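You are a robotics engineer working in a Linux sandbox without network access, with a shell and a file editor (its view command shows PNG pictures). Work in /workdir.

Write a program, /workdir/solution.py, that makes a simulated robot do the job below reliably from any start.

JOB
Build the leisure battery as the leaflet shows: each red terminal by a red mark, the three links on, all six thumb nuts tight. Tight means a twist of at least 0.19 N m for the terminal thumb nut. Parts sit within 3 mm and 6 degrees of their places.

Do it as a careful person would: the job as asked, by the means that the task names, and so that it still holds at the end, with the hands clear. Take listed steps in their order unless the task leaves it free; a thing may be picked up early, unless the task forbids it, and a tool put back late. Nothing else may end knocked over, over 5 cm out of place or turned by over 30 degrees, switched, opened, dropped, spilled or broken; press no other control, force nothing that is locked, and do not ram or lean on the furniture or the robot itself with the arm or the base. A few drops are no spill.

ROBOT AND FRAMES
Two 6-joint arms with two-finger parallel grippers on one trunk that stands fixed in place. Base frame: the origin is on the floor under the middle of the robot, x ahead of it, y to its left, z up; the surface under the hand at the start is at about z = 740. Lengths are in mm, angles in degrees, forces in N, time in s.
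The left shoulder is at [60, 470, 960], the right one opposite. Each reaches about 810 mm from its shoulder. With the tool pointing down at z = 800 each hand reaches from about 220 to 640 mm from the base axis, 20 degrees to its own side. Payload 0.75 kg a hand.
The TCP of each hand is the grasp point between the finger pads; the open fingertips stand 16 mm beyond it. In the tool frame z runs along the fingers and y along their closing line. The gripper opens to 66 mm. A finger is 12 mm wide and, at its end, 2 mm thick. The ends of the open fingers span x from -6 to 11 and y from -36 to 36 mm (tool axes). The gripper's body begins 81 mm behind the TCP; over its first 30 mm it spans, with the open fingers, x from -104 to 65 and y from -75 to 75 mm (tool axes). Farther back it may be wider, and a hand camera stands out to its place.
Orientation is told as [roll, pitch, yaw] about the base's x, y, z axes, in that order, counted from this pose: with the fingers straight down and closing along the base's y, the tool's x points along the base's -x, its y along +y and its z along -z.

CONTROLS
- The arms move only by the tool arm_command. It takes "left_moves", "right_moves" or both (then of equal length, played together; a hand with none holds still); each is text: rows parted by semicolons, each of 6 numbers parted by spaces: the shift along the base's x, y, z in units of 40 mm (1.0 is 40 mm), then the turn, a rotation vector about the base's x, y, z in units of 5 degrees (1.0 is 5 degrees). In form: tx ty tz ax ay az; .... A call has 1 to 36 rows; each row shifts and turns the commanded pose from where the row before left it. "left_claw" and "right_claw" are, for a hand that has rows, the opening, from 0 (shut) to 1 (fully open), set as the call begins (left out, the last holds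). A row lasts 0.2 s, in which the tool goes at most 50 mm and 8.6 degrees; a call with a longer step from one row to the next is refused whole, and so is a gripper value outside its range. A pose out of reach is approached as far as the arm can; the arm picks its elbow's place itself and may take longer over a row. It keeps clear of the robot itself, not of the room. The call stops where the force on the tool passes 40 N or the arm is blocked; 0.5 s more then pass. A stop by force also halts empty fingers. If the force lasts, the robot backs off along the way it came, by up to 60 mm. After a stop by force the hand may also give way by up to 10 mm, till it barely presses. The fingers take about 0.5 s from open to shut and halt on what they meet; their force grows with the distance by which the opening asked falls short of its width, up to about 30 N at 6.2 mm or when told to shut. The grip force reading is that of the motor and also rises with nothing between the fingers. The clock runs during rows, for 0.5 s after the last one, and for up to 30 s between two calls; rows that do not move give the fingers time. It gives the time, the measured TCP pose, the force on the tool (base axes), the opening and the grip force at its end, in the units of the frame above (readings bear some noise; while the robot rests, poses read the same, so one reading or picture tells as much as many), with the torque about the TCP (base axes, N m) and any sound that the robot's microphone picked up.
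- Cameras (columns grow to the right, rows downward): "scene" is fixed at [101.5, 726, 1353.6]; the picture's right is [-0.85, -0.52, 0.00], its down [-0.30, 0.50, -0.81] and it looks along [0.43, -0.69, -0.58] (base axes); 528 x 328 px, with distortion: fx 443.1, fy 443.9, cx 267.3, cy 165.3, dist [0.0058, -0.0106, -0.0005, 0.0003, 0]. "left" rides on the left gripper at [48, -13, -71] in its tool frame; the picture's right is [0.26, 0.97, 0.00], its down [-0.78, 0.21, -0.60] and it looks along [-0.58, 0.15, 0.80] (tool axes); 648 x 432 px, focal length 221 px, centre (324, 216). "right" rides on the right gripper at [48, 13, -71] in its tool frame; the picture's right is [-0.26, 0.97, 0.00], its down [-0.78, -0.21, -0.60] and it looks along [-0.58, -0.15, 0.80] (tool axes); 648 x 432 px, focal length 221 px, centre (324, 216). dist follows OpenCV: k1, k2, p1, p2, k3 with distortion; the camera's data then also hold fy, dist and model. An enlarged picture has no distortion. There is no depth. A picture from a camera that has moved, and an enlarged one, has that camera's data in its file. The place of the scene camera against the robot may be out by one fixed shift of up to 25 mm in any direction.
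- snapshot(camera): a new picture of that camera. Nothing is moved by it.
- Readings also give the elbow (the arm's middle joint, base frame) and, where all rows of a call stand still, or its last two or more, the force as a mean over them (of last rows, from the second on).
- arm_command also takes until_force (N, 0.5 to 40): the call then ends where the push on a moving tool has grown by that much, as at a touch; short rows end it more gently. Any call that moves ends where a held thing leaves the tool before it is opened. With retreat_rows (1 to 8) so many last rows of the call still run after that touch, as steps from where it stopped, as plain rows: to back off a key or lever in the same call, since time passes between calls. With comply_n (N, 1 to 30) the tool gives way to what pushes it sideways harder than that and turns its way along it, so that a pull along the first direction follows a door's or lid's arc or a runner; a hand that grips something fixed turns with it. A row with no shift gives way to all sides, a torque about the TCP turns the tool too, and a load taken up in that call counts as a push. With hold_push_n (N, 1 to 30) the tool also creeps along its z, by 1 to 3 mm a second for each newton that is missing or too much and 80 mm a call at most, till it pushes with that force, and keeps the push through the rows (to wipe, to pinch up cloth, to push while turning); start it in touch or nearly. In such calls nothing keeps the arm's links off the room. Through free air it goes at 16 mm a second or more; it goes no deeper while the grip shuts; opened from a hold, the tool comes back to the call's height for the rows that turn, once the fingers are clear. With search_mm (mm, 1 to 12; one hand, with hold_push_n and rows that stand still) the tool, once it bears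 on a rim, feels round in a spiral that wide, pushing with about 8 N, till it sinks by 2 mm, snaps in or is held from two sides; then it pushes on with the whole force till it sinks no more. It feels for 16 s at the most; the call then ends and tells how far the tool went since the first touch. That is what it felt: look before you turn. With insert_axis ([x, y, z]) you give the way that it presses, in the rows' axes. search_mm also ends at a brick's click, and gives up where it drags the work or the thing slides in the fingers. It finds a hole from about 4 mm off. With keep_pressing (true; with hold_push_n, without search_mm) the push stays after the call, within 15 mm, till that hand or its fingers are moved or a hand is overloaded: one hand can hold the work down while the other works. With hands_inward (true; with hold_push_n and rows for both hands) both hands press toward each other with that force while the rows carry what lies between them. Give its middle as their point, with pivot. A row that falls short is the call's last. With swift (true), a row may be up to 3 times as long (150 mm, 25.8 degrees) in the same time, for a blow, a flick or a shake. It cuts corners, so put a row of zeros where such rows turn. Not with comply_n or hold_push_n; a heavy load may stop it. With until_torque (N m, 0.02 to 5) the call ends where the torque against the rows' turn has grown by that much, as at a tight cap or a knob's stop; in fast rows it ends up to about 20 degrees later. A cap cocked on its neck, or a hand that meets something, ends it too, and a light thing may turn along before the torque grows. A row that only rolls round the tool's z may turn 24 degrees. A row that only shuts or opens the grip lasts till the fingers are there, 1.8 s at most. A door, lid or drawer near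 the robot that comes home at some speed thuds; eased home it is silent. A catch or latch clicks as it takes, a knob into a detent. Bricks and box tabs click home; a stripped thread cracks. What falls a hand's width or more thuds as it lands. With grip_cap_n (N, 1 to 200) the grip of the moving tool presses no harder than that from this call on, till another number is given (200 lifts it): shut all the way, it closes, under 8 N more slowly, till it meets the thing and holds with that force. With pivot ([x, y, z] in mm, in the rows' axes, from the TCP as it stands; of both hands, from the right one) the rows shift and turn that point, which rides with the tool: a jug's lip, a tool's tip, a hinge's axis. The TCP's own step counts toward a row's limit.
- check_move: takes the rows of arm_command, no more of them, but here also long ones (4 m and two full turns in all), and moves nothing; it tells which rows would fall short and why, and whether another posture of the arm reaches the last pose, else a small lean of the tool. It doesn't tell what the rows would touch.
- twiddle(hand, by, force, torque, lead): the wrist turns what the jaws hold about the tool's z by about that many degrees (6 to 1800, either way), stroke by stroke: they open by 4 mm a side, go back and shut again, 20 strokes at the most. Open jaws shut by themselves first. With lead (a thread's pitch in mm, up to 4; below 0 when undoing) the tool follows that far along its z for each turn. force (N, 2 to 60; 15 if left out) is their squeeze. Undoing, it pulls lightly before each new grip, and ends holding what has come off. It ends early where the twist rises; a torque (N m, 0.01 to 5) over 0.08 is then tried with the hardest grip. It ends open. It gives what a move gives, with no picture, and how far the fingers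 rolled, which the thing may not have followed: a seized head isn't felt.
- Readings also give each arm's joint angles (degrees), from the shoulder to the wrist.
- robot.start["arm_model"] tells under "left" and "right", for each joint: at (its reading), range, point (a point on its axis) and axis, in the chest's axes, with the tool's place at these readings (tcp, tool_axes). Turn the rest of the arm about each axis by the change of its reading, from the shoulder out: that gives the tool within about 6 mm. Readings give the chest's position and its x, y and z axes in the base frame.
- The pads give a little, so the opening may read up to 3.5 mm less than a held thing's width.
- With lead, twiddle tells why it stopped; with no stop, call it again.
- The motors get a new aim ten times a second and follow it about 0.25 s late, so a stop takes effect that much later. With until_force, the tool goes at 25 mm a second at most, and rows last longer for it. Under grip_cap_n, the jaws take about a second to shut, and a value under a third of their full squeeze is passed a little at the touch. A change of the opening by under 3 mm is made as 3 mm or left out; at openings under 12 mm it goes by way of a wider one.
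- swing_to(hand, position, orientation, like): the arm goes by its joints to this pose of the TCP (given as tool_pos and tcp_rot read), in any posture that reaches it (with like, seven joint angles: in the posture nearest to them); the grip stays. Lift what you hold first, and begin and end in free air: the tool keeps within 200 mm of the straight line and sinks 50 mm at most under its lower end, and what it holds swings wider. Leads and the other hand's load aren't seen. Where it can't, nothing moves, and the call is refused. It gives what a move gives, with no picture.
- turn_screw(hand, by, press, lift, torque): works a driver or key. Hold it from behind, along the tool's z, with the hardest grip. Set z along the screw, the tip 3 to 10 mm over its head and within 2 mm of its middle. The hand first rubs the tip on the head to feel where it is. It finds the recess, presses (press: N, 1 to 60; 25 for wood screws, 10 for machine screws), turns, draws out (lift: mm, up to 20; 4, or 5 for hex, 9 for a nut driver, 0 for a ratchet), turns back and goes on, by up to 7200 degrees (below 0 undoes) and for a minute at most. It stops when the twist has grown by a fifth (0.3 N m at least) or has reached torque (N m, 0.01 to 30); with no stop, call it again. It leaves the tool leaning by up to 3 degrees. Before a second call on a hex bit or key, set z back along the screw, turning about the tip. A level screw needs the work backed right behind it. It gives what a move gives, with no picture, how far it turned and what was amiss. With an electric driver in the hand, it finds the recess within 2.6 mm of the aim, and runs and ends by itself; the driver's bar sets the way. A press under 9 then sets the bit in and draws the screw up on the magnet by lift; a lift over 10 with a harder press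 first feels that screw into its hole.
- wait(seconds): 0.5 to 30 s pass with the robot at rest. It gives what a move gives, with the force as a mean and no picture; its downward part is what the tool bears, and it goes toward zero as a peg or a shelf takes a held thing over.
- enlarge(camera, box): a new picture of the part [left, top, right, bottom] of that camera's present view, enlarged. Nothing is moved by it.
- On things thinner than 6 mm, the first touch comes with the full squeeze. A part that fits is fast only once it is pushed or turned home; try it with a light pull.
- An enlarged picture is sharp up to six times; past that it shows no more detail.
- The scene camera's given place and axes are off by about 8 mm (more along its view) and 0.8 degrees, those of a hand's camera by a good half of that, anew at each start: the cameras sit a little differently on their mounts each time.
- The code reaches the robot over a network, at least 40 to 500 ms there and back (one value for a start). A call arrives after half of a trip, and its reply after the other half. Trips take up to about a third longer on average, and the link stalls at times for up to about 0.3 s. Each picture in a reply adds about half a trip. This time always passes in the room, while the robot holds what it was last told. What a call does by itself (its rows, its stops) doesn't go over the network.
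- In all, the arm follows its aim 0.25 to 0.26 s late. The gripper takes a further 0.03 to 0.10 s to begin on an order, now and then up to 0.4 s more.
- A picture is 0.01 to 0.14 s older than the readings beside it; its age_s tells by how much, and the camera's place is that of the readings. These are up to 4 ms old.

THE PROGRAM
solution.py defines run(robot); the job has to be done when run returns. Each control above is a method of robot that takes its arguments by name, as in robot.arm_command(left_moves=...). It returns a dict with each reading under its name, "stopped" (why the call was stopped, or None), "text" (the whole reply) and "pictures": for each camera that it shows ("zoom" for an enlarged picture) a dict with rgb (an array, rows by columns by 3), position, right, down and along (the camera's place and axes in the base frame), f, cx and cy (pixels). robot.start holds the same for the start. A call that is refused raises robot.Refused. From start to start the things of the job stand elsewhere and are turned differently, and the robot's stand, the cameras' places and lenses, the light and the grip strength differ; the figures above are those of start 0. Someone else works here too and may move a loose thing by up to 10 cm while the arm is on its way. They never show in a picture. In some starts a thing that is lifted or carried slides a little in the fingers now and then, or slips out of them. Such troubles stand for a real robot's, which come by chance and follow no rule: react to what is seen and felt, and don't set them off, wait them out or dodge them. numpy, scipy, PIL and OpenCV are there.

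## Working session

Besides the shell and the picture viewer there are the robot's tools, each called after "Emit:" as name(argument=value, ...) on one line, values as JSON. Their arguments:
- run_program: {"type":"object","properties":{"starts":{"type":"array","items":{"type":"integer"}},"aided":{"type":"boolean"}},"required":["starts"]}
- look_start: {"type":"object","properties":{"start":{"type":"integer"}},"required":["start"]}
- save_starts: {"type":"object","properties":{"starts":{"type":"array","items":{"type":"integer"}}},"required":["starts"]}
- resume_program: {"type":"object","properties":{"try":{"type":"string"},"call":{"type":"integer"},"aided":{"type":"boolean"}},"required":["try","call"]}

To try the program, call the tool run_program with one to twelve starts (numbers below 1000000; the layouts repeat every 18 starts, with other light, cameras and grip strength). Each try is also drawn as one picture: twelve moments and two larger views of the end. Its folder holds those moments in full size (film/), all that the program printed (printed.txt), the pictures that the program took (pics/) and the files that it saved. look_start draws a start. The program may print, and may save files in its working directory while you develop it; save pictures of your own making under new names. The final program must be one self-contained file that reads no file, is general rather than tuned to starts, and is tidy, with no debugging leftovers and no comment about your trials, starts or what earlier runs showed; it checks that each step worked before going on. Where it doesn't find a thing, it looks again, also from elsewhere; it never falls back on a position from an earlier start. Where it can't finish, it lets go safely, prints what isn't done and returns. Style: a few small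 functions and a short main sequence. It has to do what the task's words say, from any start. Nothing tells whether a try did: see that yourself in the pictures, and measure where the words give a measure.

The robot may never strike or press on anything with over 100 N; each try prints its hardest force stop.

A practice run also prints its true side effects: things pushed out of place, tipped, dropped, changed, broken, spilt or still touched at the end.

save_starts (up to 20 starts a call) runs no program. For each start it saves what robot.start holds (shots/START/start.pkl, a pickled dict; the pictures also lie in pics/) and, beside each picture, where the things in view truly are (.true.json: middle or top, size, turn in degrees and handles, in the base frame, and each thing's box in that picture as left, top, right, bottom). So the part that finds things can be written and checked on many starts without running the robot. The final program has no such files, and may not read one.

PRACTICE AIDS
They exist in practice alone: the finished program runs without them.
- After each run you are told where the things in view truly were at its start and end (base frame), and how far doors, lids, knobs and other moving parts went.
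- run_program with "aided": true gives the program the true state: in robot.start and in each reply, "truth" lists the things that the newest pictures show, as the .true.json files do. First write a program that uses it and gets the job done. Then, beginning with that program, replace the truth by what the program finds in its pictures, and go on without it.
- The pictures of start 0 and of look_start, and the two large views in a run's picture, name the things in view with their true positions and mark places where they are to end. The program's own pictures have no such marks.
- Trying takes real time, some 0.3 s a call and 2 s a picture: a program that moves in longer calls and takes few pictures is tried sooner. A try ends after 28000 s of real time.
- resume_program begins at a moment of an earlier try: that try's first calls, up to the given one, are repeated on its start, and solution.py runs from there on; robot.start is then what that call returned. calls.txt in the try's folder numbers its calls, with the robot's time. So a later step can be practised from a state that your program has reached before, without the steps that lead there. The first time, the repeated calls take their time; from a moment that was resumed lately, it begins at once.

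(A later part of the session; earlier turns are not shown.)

```bash
cd /workdir; sed -n 1,560p dev/final.py
```

```text
"""Builds the leisure battery: four cells into the case, three links on, six thumb nuts tight."""
from contextlib import suppress
from itertools import product

import cv2
import numpy as np
from scipy import ndimage, optimize
from scipy.spatial.transform import Rotation

TABLE = 740.0
UP = np.array([0.0, 0.0, 1.0])


class Trouble(Exception):
    """A step did not work out."""


# ---------------------------------------------------------------- geometry

def turn(vector):
    return cv2.Rodrigues(np.radians(np.asarray(vector, float)))[0]


def turn_of(rotation):
    return Rotation.from_matrix(rotation).as_rotvec(degrees=True)


def frame(position=(0, 0, 0), rotation=np.eye(3)):
    pose = np.eye(4)
    pose[:3, :3], pose[:3, 3] = rotation, position
    return pose


def shift(x=0.0, y=0.0, z=0.0):
    return frame((x, y, z))


def spin(x=0.0, y=0.0, z=0.0):
    return frame(rotation=turn((x, y, z)))


def upright(x, y, yaw=0.0, z=TABLE):
    return shift(x, y, z) @ spin(z=yaw)


def apply(pose, points):
    return np.asarray(points, float) @ pose[:3, :3].T + pose[:3, 3]


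def yaw_of(pose):
    return np.degrees(np.arctan2(pose[1, 0], pose[0, 0]))


def lean_of(pose):
    return np.degrees(np.arccos(np.clip(pose[2, 2], -1, 1)))


def turned_by(a, b, turns=360):
    """How far pose b is turned from pose a, for a thing that looks the same after that many degrees."""
    return (yaw_of(inv(a) @ b) + turns / 2) % turns - turns / 2


def apart(a, b):
    """Level distance between two poses."""
    return float(np.hypot(*(a[:2, 3] - b[:2, 3])))


inv = np.linalg.inv
DOWN = spin(y=180)


# ---------------------------------------------------------------- arms

UPPER_ARM, FOREARM, HAND = np.array([60.0, 0.0, 300.0]), 300.0, 199.7
FRICTION = np.array([0.11, 0.8, 0.38, 0.13, 0.23, 0.13])
STRETCH = 598.0
STILL = np.zeros(6)


def lead(q, slack, weight):
    """How far each joint's aim has to lie off its place: against the arm's weight, a cell's weight and friction."""
    upper, fore, hand = np.cos(np.radians([q[1] - 79, q[1] + q[2], q[1] + q[2] + q[4]]))
    own = [0, 0.9 * upper + 0.5 * fore, 0.3 * fore + 0.6 * hand, 0, 0, 0]
    load = [0, 0.78 * upper + 0.77 * fore + 0.5 * hand, 1.2 * fore + 0.8 * hand, 0, 1.5 * hand, 0]
    return FRICTION * slack * (1 + weight * np.array([0, 0.2, 0.35, 0, 0.1, 0])) - own - weight * np.array(load)


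class Arm:
    """One arm. Poses are true ones as far as known: bias holds how far the joints lie off their readings."""

    def __init__(self, robot, side):
        self.robot, self.side = robot, side
        self.sign = 1 if side == "left" else -1
        self.shoulder = np.array([60.0, 470.0 * self.sign, 960.0])
        along = np.array([-0.5772, 0.1525 * self.sign, 0.8023])
        right = np.array([0.2555 * self.sign, 0.9668, 0.0])
        self.mount = frame((48.1, -12.7 * self.sign, -70.8), np.c_[right, np.cross(along, right), along])
        self.usual_bias, self.bias, self.slack = np.zeros((3, 6))
        self.load, self.grip, self.hold, self.weight, self.calibrated = None, None, None, 0.0, False
        self.read(robot.start)

    def read(self, reply):
        rotation = Rotation.from_euler("xyz", reply[self.side + "_tcp_rot"], degrees=True).as_matrix()
        self.joints = self.solve(frame(reply[self.side + "_tool_pos"], rotation) @ DOWN)
        self.gap = reply[self.side + "_finger_gap"]
        self.twist = reply[self.side + "_wrist_torque"][2]
        self.reply = reply

    def forward(self, q):
        upper = turn((0, 0, q[0])) @ turn((0, q[1], 0))
        fore = upper @ turn((0, q[2], 0))
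        hand = fore @ turn((q[3], 0, 0)) @ turn((0, q[4], 0)) @ turn((q[5], 0, 0))
        position = self.shoulder + upper @ UPPER_ARM + fore[:, 0] * FOREARM + hand[:, 0] * HAND
        return frame(position, hand @ turn((0, 90, 0)))

    def wrist(self, pose):
        return pose[:3, 3] - pose[:3, 2] * HAND - self.shoulder

    def solve(self, pose, stretch=605.9):
        w, upper = self.wrist(pose), np.linalg.norm(UPPER_ARM)
        span = min(np.linalg.norm(w), stretch)
        rise = np.arctan2(w[2], np.hypot(w[0], w[1]))
        above = np.arccos((upper ** 2 + span ** 2 - FOREARM ** 2) / (2 * upper * span))
        below = np.arccos((FOREARM ** 2 + span ** 2 - upper ** 2) / (2 * FOREARM * span))
        waist, fore = np.degrees([np.arctan2(w[1], w[0]), below - rise])
        shoulder = np.degrees(np.arctan2(UPPER_ARM[2], UPPER_ARM[0]) - rise - above)
        m = (turn((0, 0, waist)) @ turn((0, fore, 0))).T @ pose[:3, :3] @ turn((0, -90, 0))
        hand = [np.arctan2(m[1, 0], -m[2, 0]), np.arccos(np.clip(m[0, 0], -1, 1)), np.arctan2(m[0, 1], m[0, 2])]
        return np.r_[waist, shoulder, fore - shoulder, np.degrees(hand)]

    @property
    def pose(self):
        return self.forward(self.joints + self.bias)

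    @property
    def aim(self):
        return self.forward(self.joints + lead(self.joints, self.slack, self.weight))

    def path(self, first, goal, step):
        """Joint readings along the straight way to the goal, with the wrist turning the way its range allows."""
        last = self.solve(goal, STRETCH) - self.bias
        a, b = self.forward(first)[:3, 3], self.forward(last)[:3, 3]
        change = last - first
        angle = np.hypot(change[0] - change[5], change[1] + change[2] + change[4]) + abs(change[3])
        count = int(np.ceil(max(np.linalg.norm(b - a) / step, angle / 6.5, 1)))
        shares = np.arange(1, count + 1) / count
        return [self.solve(frame(a + (b - a) * s, self.forward(first + change * s)[:3, :3]), 601) for s in shares]

    def rows(self, goals, step, weight=None):
        """Rows that go straight from goal to goal, leading each joint by its sag and friction."""
        rows, before = [], self.joints
        told = self.aim
        self.weight = self.weight if weight is None else weight
        for goal in goals:
            for joints in self.path(before, goal, step):
                self.slack = np.clip(self.slack + (joints - before) / 0.1, -1, 1)
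                pose = self.forward(joints + lead(joints, self.slack, self.weight))
                row = np.r_[(pose[:3, 3] - told[:3, 3]) / 40, turn_of(pose[:3, :3] @ told[:3, :3].T) / 5]
                parts = int(np.ceil(max(np.linalg.norm(row[:3]) / 1.24, np.linalg.norm(row[3:]) / 1.7,
                                        abs(joints - before)[2] / (2.5 if self.weight else 6), 1e-9)))
                rows += [row / parts] * parts
                told, before = pose, joints
        return rows

    def play(self, rows, claw=None, **options):
        """Plays the rows and lets the hand come to rest. Tells why it was stopped, if it was."""
        if claw is not None:
            options[self.side + "_claw"] = float(np.clip(claw / 66, 0, 1))
        rows = [*rows, STILL]
        for k in range(0, len(rows), 36):
            options[self.side + "_moves"] = ";".join(" ".join("%.5f" % v for v in row) for row in rows[k:k + 36])
            self.read(self.robot.arm_command(**options))
            if self.load and self.gap < self.grip.width / 2:
                name, self.load, self.weight = self.load.shape.name, None, 0.0
                raise Trouble("the %s slipped out of the fingers" % name)
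            if self.reply["stopped"]:
                return self.reply["stopped"]
        return None

    def move(self, *goals, step=35.0, weight=None, claw=None):
        return self.play(self.rows(goals, step, weight), claw)

    def roll(self, to, rate=24.0, first=(), **options):
        """Turns the wrist alone to that angle, by rate degrees a row, after the first rows."""
        angle = to - self.joints[5]
        count = int(abs(angle) // rate) + 1
        self.slack[5] = np.sign(angle)
        row = np.r_[0, 0, 0, self.aim[:3, 2] * angle / count / 5]
        return self.play([*first] + [row] * count, swift=True, **options)

    def reach(self, goal, within=1.0, point=(0, 0, 0), tries=5, **options):
        """Moves to the goal and corrects until the point (tool frame) lies within so many mm of its place,
        or the hand bears on something."""
        short = np.inf
        for _ in range(tries):
            stopped = self.move(goal, **options)
            error = inv(goal) @ self.pose
            miss, angle = apply(error, point) - point, np.linalg.norm(turn_of(error[:3, :3]))
            bears, short = miss[2] < -2.5 and abs(miss[2] - short) < 0.25, miss[2]
            if stopped or bears or max(np.linalg.norm(miss * (1, 1, 0.4)), 0.8 * angle) < within:
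                break
        return stopped

    def grasp(self, width):
        """Sets the fingers to that width in mm while the hand stands still."""
        return self.play([STILL], width)

    def span(self, pose):
        """How far the arm is stretched with the tool at that pose; infinite where its joints can't go there."""
        w, q = self.wrist(pose), self.solve(pose)
        allowed = np.hypot(w[0], w[1]) > 170 and abs(q[5] - self.bias[5]) < 167 and abs(q[3]) < 100 and 12 < q[4] < 120
        return np.linalg.norm(w) if allowed else np.inf

    def distance(self, points):
        """Level distance from the shoulder."""
        return np.linalg.norm(np.asarray(points)[..., :2] - self.shoulder[:2], axis=-1)


# ---------------------------------------------------------------- shapes of the parts

TINTS = {"light": (1 / 3, 1 / 3, 1 / 3), "red": (0.8, -1.2, 0.4), "blue": (-1, 0, 1), "green": (-0.5, 1, -0.5),
         "yellow": (0.2, 0.8, -1), "white": (0, 0, 1), "any": (0, 0, 0)}
TINTS.update({"not " + name: tuple(-v for v in weights) for name, weights in list(TINTS.items())})
FAR, NEAR, BOTH = UP, -UP, 0 * UP
BAY_X = (-87.0, -41.0, 5.0, 51.0)
RIM, FLOOR, STUD_Y, WASHER = 45.0, 7.0, 28.0, 91.0


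def line(a, b, inward, tint, count, face=BOTH):
    """Edge samples as rows: point, direction, inward normal, the face that ends there and what the inside has more of.
    An edge with a face counts only where it is part of the outline: an upper face's on the far side, and so on."""
    a, b = np.array(a, float), np.array(b, float)
    along = (b - a) / np.linalg.norm(b - a)
    return [np.r_[a + (b - a) * s, along, inward, face, TINTS[tint]] for s in (np.arange(count) + 1) / (count + 1)]


def oblong(x, y, z, size, tint, counts, face=BOTH):
    w, l = size[0] / 2, size[1] / 2
    return [row for s in (-1, 1) for row in
            line((x - w, y + s * l, z), (x + w, y + s * l, z), (0, -s, 0), tint, counts[0], face)
            + line((x + s * w, y - l, z), (x + s * w, y + l, z), (-s, 0, 0), tint, counts[1], face)]


def circle(x, y, z, radius, tint, count, face=BOTH):
    angles = np.arange(count) * 2 * np.pi / count
    return [np.r_[x + radius * c, y + radius * s, z, -s, c, 0, -c, -s, 0, face, TINTS[tint]]
            for c, s in zip(np.cos(angles), np.sin(angles))]


def moved(edges, pose):
    edges = np.array(edges)
    directions = edges[:, 3:12].reshape(-1, 3) @ pose[:3, :3].T
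    return np.c_[apply(pose, edges[:, :3]), directions.reshape(-1, 9), edges[:, 12:]]


def drum(radius, low, high, tint, count):
    """The outline of an upright cylinder's side and upper end."""
    side = line((radius, 0, low), (radius, 0, high), turn((0, 0, 8))[:, 0] * -1, tint, 4, turn((0, 0, -8))[:, 0])
    sides = [moved(side, spin(z=angle)) for angle in range(0, 360, 16)]
    return np.vstack([circle(0, 0, high, radius, tint, count, FAR), *sides])


def block(x, y, size, low, high):
    return [x - size[0] / 2, y - size[1] / 2, low], [x + size[0] / 2, y + size[1] / 2, high]


class Shape:
    """Edges to fit, blocks that fill it, and a patch to spot it by: place, tint, radius, least rough score.
    turns is the angle after which it looks the same, nudges how far round the patch it is sought, and plain the
    share of its edges that glints leave to be seen."""

    def __init__(self, name, edges, blocks=(), key=None, turns=360, nudges=1, plain=1.0):
        self.name, self.kind, self.key = name, name.split()[-1], key
        self.turns, self.nudges, self.plain = turns, nudges, plain
        self.edges, self.blocks = np.array(edges), np.array(blocks, float).reshape(-1, 2, 3)
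        self.middle = self.edges[:, :3].mean(0) * UP
        self.heavy = self.kind in ("case", "cell")


def case_shape():
    edges = oblong(0, 0, RIM, (228, 118), "blue", (18, 9), FAR) + oblong(95, 0, RIM + 3, (28, 90), "green", (4, 12))
    for bay, x in enumerate(BAY_X):
        red = STUD_SIDE[bay]
        edges += oblong(x, 0, RIM, (41.2, 91.2), "not light", (4, 8))
        edges += oblong(x, 52.5 * red, RIM, (26, 9), "red", (5, 2))
        edges += oblong(x, -52.5 * red, RIM, (26, 9), "not light", (3, 1))
    blocks = [block(0, 0, (228, 118), 0, RIM), block(95, 0, (14, 50), RIM, 49.5)]
    return Shape("case", edges, blocks, ((95, 0, RIM + 3), "green", 30, 0.025))


def cell_shape(name, cap):
    """A cell with its red terminal at +y; cap is the side (+1, -1 or 0) whose terminal is capped."""
    edges = oblong(0, 0, 78.2, (39.6, 89.7), "blue", (7, 16), FAR) + circle(0, 0, 95.1, 8.05, "light", 24, FAR)
    blocks = [block(0, 0, (39.6, 89.7), 0, 78.2), block(0, 0, (15, 15), 0, 95.1)]
    for side, tint, radius in ((1, "red", 12), (-1, "not white", 10.5)):
        y = STUD_Y * side
        edges += circle(0, y, 83.4, 14.05, tint, 26, FAR) + circle(0, y, 80.9, 14.05, tint, 26, NEAR)
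        edges += circle(0, y, 99.9, radius, tint, 20, FAR) if side == cap else circle(0, y, 84, 8.1, "white", 24)
        blocks += [block(0, y, (1.8 * radius,) * 2, 0, 99.9) if side == cap else block(0, y, (6, 6), 0, 98)]
    return Shape(name, edges, blocks, ((0, STUD_Y, 95 if cap == 1 else 83), "red", 14, 0.08))


def link_shape():
    edges = oblong(0, 0, 2.3, (65.5, 17.4), "any", (18, 5)) + oblong(0, 0, 11.3, (15.7, 17.8), "yellow", (7, 7), FAR)
    edges += oblong(0, 0, 2.8, (16, 17.8), "yellow", (0, 7))
    edges += circle(-23, 0, 2.3, -4.2, "any", 14, FAR) + circle(23, 0, 2.3, -4.2, "any", 14, FAR)
    return Shape("link", edges, [block(0, 0, (66, 18), 0, 2.3), block(0, 0, (15.7, 17.8), 0, 11.3)],
                 ((0, 0, 12), "yellow", 9, 0.06), 180)


def upturned_link_shape():
    edges = oblong(0, 0, 12, (65.5, 17.4), "any", (18, 6), FAR) + oblong(0, 0, 9.8, (65.5, 17.4), "any", (18, 6), NEAR)
    edges += circle(-23, 0, 12, -4.2, "any", 12) + circle(23, 0, 12, -4.2, "any", 12)
    return Shape("upturned link", edges, [block(0, 0, (64, 16), 11, 12), block(0, 0, (14, 14), 0, 11)],
                 ((0, 0, 12), "red", 14, 0.06), 180, 3)


def lying_link_shape():
    """A link on its long edge, with its yellow block towards +x."""
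    edges = oblong(0, 0, 17.6, (2.8, 65.5), "red", (0, 20), FAR) + oblong(6.6, 0, 16.7, (9.8, 16), "yellow", (5, 7))
    edges += oblong(0, 0, 0.2, (2.8, 65.5), "not light", (0, 20), NEAR)
    for s in (1, -1):
        edges += line((0, 32.8 * s, 0), (0, 32.8 * s, 17.6), (0, -s, 0), "not light", 4)
    return Shape("lying link", edges, [block(0, 0, (1, 18), 1, 17), block(5.8, 0, (9, 15), 0, 16.7)],
                 ((6.6, 0, 16), "yellow", 9, 0.09), nudges=2, plain=0.92)


def nut_shape():
    edges = circle(0, 0, 22, 12.55, "any", 40) + circle(0, 0, 22, 3.17, "not light", 20)
    return Shape("nut", edges, [block(0, 0, (24, 24), 0, 22)], ((0, 0, 22), "not light", 3.2, 0.085), 1)


def upturned_nut_shape():
    edges = circle(0, 0, 11, 12.6, "any", 32, FAR) + circle(0, 0, 0, 12.6, "any", 32, NEAR)
    edges += circle(0, 0, 22, 7.9, "any", 14) + circle(0, 0, 21.2, 3.6, "not light", 16)
    return Shape("upturned nut", edges, [block(0, 0, (17, 17), 0, 11), block(0, 0, (10, 10), 0, 21.2)],
                 ((0, 0, 22), "not light", 3.2, 0.09), 1, plain=0.87)


def lying_nut_shape(name, tilt, height):
    """A nut on its side, with the middle of its head at that height and its neck towards -x."""
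    shoulder = [edge for edge in circle(0, 0, -5.5, 12.5, "any", 28, NEAR) if abs(edge[1]) > 7]
    edges = np.vstack([drum(12.5, -5.5, 5.5, "any", 36), shoulder, moved(drum(7.8, 8.5, 16.5, "any", 20), spin(y=180))])
    blocks = [block(0, 0, (7, 18), 4, 22), block(-9, 0, (9, 10), 4, 14)]
    return Shape(name, moved(edges, shift(z=height) @ spin(y=tilt)), blocks,
                 ((-3, 0, 12), "yellow", 11, 0.09), nudges=3, plain=0.95)


def lying_cell_shape():
    """A cell on its broad side, with its terminals towards +x."""
    top = (0, 0, 39.4, (77, 87.5), "blue")
    edges = oblong(*top, (12, 14), FAR) + oblong(*top, (4, 4), NEAR)
    edges += oblong(20, 0, 39.6, (24.2, 60.2), "not blue", (7, 14))
    return Shape("lying cell", edges, [block(0, 0, (77.6, 89.7), 0, 39.4), block(50, 0, (20, 80), 10, 30)],
                 ((-8, 0, 39.4), "blue", 30, 0.1), nudges=5)


def joined(parts, bare=()):
    """One shape of several, given as (shape, pose) and spotted by the last; those in bare only hide things."""
    edges = [moved(s.edges, pose) for s, pose in parts]
    blocks = [np.sort(apply(pose, s.blocks), axis=1) for s, pose in [*parts, *bare]]
    (first, _), (last, pose) = parts[0], parts[-1]
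    key = (apply(pose, last.key[0]), *last.key[1:3], first.key[3])
    return Shape(first.name, np.vstack(edges), np.vstack(blocks), key)


def finger_shape(gap):
    edges = []
    for s in (1, -1):
        y = gap / 2 - 0.06
        near, outer, far = (8.5, s * y, 16), (8.5, s * (y + 1.64), 16), (-1.45, s * y, 16)
        edges += line(near, far, (0, 0.7 * s, -0.7), "not light", 6) + line(near, outer, -UP, "not light", 1)
        edges += line(outer, (13.65, s * (y + 13.22), -10), (-1, 0, 0), "not light", 14)
        edges += line(far, (-10.6, s * (y + 2.49), -10), (0, s, 0), "not light", 14)
    return Shape("fingers", edges)


STUD_SIDE = (1, -1, 1, -1)
CASE, LINK, NUT = case_shape(), link_shape(), nut_shape()
MINUS_CELL, LINK_CELL, PLUS_CELL = cell_shape("minus cell", -1), cell_shape("link cell", 0), cell_shape("plus cell", 1)
CELLS = (MINUS_CELL, LINK_CELL, PLUS_CELL)
LYING_CELL = lying_cell_shape()
UPTURNED_NUT = upturned_nut_shape()
LYING_NUT, LEANING_NUT = lying_nut_shape("lying nut", 90, 12.5), lying_nut_shape("leaning nut", 66, 13.7)
UPTURNED_LINK, LYING_LINK = upturned_link_shape(), lying_link_shape()
FALLEN = (LYING_CELL, UPTURNED_LINK, LYING_LINK, UPTURNED_NUT, LYING_NUT, LEANING_NUT)
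FINGER = np.array([(9.5, -0.7, 17), (9.5, 3, 17), (-2.5, -0.7, 17), (-2.5, 3, 17), (15, 14, -10), (-12, 2, -10),
                   (23, 38, -52), (23, 5, -52), (-32, 5, -60), (-32, 45, -60)])


# ---------------------------------------------------------------- seeing

class View:
    """A picture of a hand camera, with the joint readings at which it was taken."""

    def __init__(self, arm, picture):
        self.arm, self.joints, self.gap = arm, arm.joints, arm.gap
        self.rgb = cv2.GaussianBlur(np.asarray(picture["rgb"], np.float32) / 255, (0, 0), 0.7)
        self.f, self.centre = picture["f"], np.array([picture["cx"], picture["cy"]]) - 0.5
        self.refresh()

    def follow(self, bias):
        self.tool = self.arm.forward(self.joints + bias)
        self.camera = self.tool @ self.arm.mount
        self.to_camera = inv(self.camera)

    def refresh(self):
        """Takes in the arm's present camera mount and joint bias, and marks what the fingers leave clear."""
        self.follow(self.arm.bias)
        self.clear = np.zeros(self.rgb.shape[:2], np.uint8)
        self.clear[3:-3, 3:-3] = 1
        for s in (1, -1):
            corners = self.pixels(apply(self.tool, (FINGER + (0, self.gap / 2, 0)) * (1, s, 1)))
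            cv2.fillConvexPoly(self.clear, cv2.convexHull(np.round(corners).astype(np.int32)), 0)

    def pixels(self, points):
        p = apply(self.to_camera, points)
        return p[..., :2] / np.maximum(p[..., 2:], 1.0) * self.f + self.centre

    def sample(self, image, pixels):
        flat = np.clip(pixels, -5, 5000).reshape(-1, pixels.shape[-2], 2).astype(np.float32)
        values = cv2.remap(image, flat, None, cv2.INTER_LINEAR)
        return values.reshape(pixels.shape[:-1] + image.shape[2:])

    def hidden(self, points, things):
        """Which points lie behind the blocks of the things, given as (shape, pose)."""
        hit = np.zeros(len(points), bool)
        for shape, pose in things:
            start, eye = apply(inv(pose), points)[:, None], apply(inv(pose), self.camera[:3, 3])
            a = (shape.blocks[:, 0] + 0.05 - start) / (eye - start + 1e-9)
            b = (shape.blocks[:, 1] - 0.05 - start) / (eye - start + 1e-9)
            enter, leave = np.minimum(a, b).max(2), np.maximum(a, b).min(2)
            hit |= ((leave > np.maximum(enter, 0)) & (enter < 1)).any(1)
        return hit

    def outlined(self, edges, poses):
        """Which of the edges are turned so that they show, for one pose or many."""
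        rays = inv(poses)[..., None, :3, :] @ self.camera[:, 3] - edges[:, :3]
        far_side = (rays * edges[:, 6:9]).sum(-1) > 0.02 * np.linalg.norm(rays, axis=-1)
        return (far_side == ((rays * edges[:, 9:12]).sum(-1) > 0)) | ~edges[:, 9:12].any(1)

    def visible(self, shape, pose, others=()):
        points = apply(pose, shape.edges[:, :3])
        seen = (self.sample(self.clear, self.pixels(points)) > 0) & self.outlined(shape.edges, pose)
        return seen & ~self.hidden(points, [(shape, pose), *others]) & ((self.camera[:3, 3] - points) @ pose[:3, 2] > 0)

    def from_above(self, image, height, corner, size, grain=1.0):
        """The picture laid out on a level plane: rows run along x, columns along y."""
        plane = np.array([[0, grain, corner[0]], [grain, 0, corner[1]], [0, 0, height], [0, 0, 1]])
        lens = np.array([[self.f, 0, self.centre[0]], [0, self.f, self.centre[1]], [0, 0, 1]])
        warp = lens @ self.to_camera[:3] @ plane
        laid = cv2.warpPerspective(image, warp, size[::-1], flags=cv2.INTER_LINEAR | cv2.WARP_INVERSE_MAP)
        rows, columns = np.ogrid[:size[0], :size[1]]
        laid[warp[2, 0] * columns + warp[2, 1] * rows + warp[2, 2] < 10] = 0
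        return laid


def contrast(change, tints):
    """How strongly a colour change across each edge agrees with what the edge should show."""
    return np.where(tints.any(-1), (change * tints).sum(-1), np.linalg.norm(change, axis=-1) * 0.6)


def across(edges):
    """The direction that leads from each edge into the thing."""
    way = edges[:, 6:9] - edges[:, 9:12]
    return way / np.linalg.norm(way, axis=1, keepdims=True)


def seek_edges(view, edges, pose, reach):
    """Looks across each edge, reach mm either way. Gives found pixels, normals, offsets and strengths."""
    at, ahead, inside = (view.pixels(apply(pose, edges[:, :3] + d))
                         for d in (0, 0.1 * edges[:, 3:6], 0.1 * across(edges)))
    normal = (ahead - at)[:, ::-1] * (1, -1)
    normal /= np.linalg.norm(normal, axis=1, keepdims=True) + 1e-9
    scale = ((inside - at) * normal).sum(1) * 10
    normal *= np.sign(scale)[:, None]
    step = np.maximum(0.5, reach * abs(scale) / 5)
    ticks = np.arange(-8, 9)
    colours = view.sample(view.rgb, at[:, None] + (normal * step[:, None])[:, None] * ticks[:, None])
    strength = contrast(colours[:, 4:] + colours[:, 3:-1] - colours[:, 1:-3] - colours[:, :-4], edges[:, None, 12:]) / 2
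    best = np.argmax((strength * np.exp(-0.5 * (ticks[2:-2] / 5) ** 2))[:, 1:-1], axis=1) + 1
    a, b, c = (strength[np.arange(len(best)), best + k] for k in (-1, 0, 1))
    offset = (best - 6 + np.clip(0.5 * (a - c) / np.minimum(a - 2 * b + c, -1e-9), -1, 1)) * step
    return at + normal * offset[:, None], normal, offset / step, b


def settle(view, edges, pose, reach, prior):
    """Moves the pose so that the edges lie on those in the picture; prior gives further residuals and slopes."""
    found, normal, _, strength = seek_edges(view, edges, pose, reach)
    for _ in range(4):
        points = apply(pose, edges[:, :3])
        p = apply(view.to_camera, points)
        miss = ((view.pixels(points) - found) * normal).sum(1)
        push = np.c_[normal, -(normal * p[:, :2]).sum(1) / p[:, 2]] * view.f / p[:, 2:] @ view.to_camera[:3, :3]
        slopes = np.c_[push, np.radians(np.cross(points - pose[:3, 3], push))]
        spread = np.maximum(0.4, reach * view.f / p[:, 2] / 3)
        weight = (strength > 0.02) / (1 + (miss / spread) ** 2) / (2 * spread) ** 2
        extra, extra_slopes = prior(pose)
        matrix = slopes.T * weight @ slopes + extra_slopes.T @ extra_slopes + 1e-3 * np.eye(6)
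        change = -np.linalg.solve(matrix, slopes.T @ (weight * miss) + extra_slopes.T @ extra)
        pose = frame(pose[:3, 3] + change[:3], turn(change[3:]) @ pose[:3, :3])
    return pose


def standing(view, guess, lean=2.5, height=8.0):
    """Prior: the thing stands on the same plane as the guess, within what the arm's bias may be off."""
    wrist, axis = apply(view.tool, (0, 0, -HAND)), guess[:3, 2]

    def prior(pose):
        up, lever = pose[:3, 2], wrist - pose[:3, 3]
        tip = np.degrees(np.cross(axis, up))
        slopes = np.zeros((5, 6))
        slopes[:3, 3:] = (np.eye(3) - np.outer(axis, axis)) / lean
        slopes[3] = np.r_[-up, np.radians(np.cross(up, lever))] / height
        slopes[4, 3:] = axis / 15
        rise, yaw = up @ lever - axis @ (wrist - guess[:3, 3]), yaw_of(inv(guess) @ pose)
        return np.r_[tip / lean, rise / height, yaw / 15], slopes
    return prior


def match(view, shape, pose, others=()):
    """The share of the edges in view that the picture bears out, and how many are in view."""
    edges = shape.edges[view.visible(shape, pose, others)]
    if len(edges) < 12:
        return 0.0, len(edges)
    _, _, offset, strength = seek_edges(view, edges, pose, 1.8)
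    return min(np.mean((abs(offset) < 1.8) & (strength > 0.03)) / shape.plain, 1.0), len(edges)


def fit(view, shape, pose, prior, reaches=(4, 2.5, 1.5, 0.8), others=()):
    for reach in reaches:
        edges = shape.edges[view.visible(shape, pose, others)]
        if len(edges) < 12:
            break
        pose = settle(view, edges, pose, reach, prior)
    return pose


def rough_scores(view, edges, poses, width):
    """For many poses at once: how well the colours on both sides of the edges agree with the shape."""
    sides = [view.pixels(np.einsum("nij,kj->nki", poses[:, :3, :3], edges[:, :3] + s * width * across(edges))
                         + poses[:, None, :3, 3]) for s in (1, -1)]
    shown = view.outlined(edges, poses)
    seen = shown & (view.sample(view.clear, sides[0]) > 0) & (view.sample(view.clear, sides[1]) > 0)
    agreement = contrast(view.sample(view.rgb, sides[0]) - view.sample(view.rgb, sides[1]), edges[:, 12:])
    return (np.clip(agreement, -0.1, 0.25) * seen).sum(1) / (seen.sum(1) + 0.2 * shown.sum(1) + 1e-9)


def seeds(view, shape, middle, radius, floor):
    """Places near the middle where the key patch of the shape seems to be, the likeliest first."""
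    (_, _, height), tint, size, least = shape.key
    grain = size / 4
    corner = np.asarray(middle) - radius - 4 * size
    cells = (int(2 * (radius + 4 * size) / grain),) * 2
    laid = view.from_above(view.rgb @ np.float32(TINTS[tint]), floor + height, corner, cells, grain)
    seen = view.from_above(view.clear, floor + height, corner, cells, grain).astype(np.float32)
    inner, outer = (cv2.GaussianBlur(laid * seen, (0, 0), s) / (cv2.GaussianBlur(seen, (0, 0), s) + 1e-3)
                    for s in (2.5, 6))
    response = (inner - outer) * seen
    peaks = np.argwhere((response == cv2.dilate(response, np.ones((9, 9)))) & (response > least * 0.4))
```

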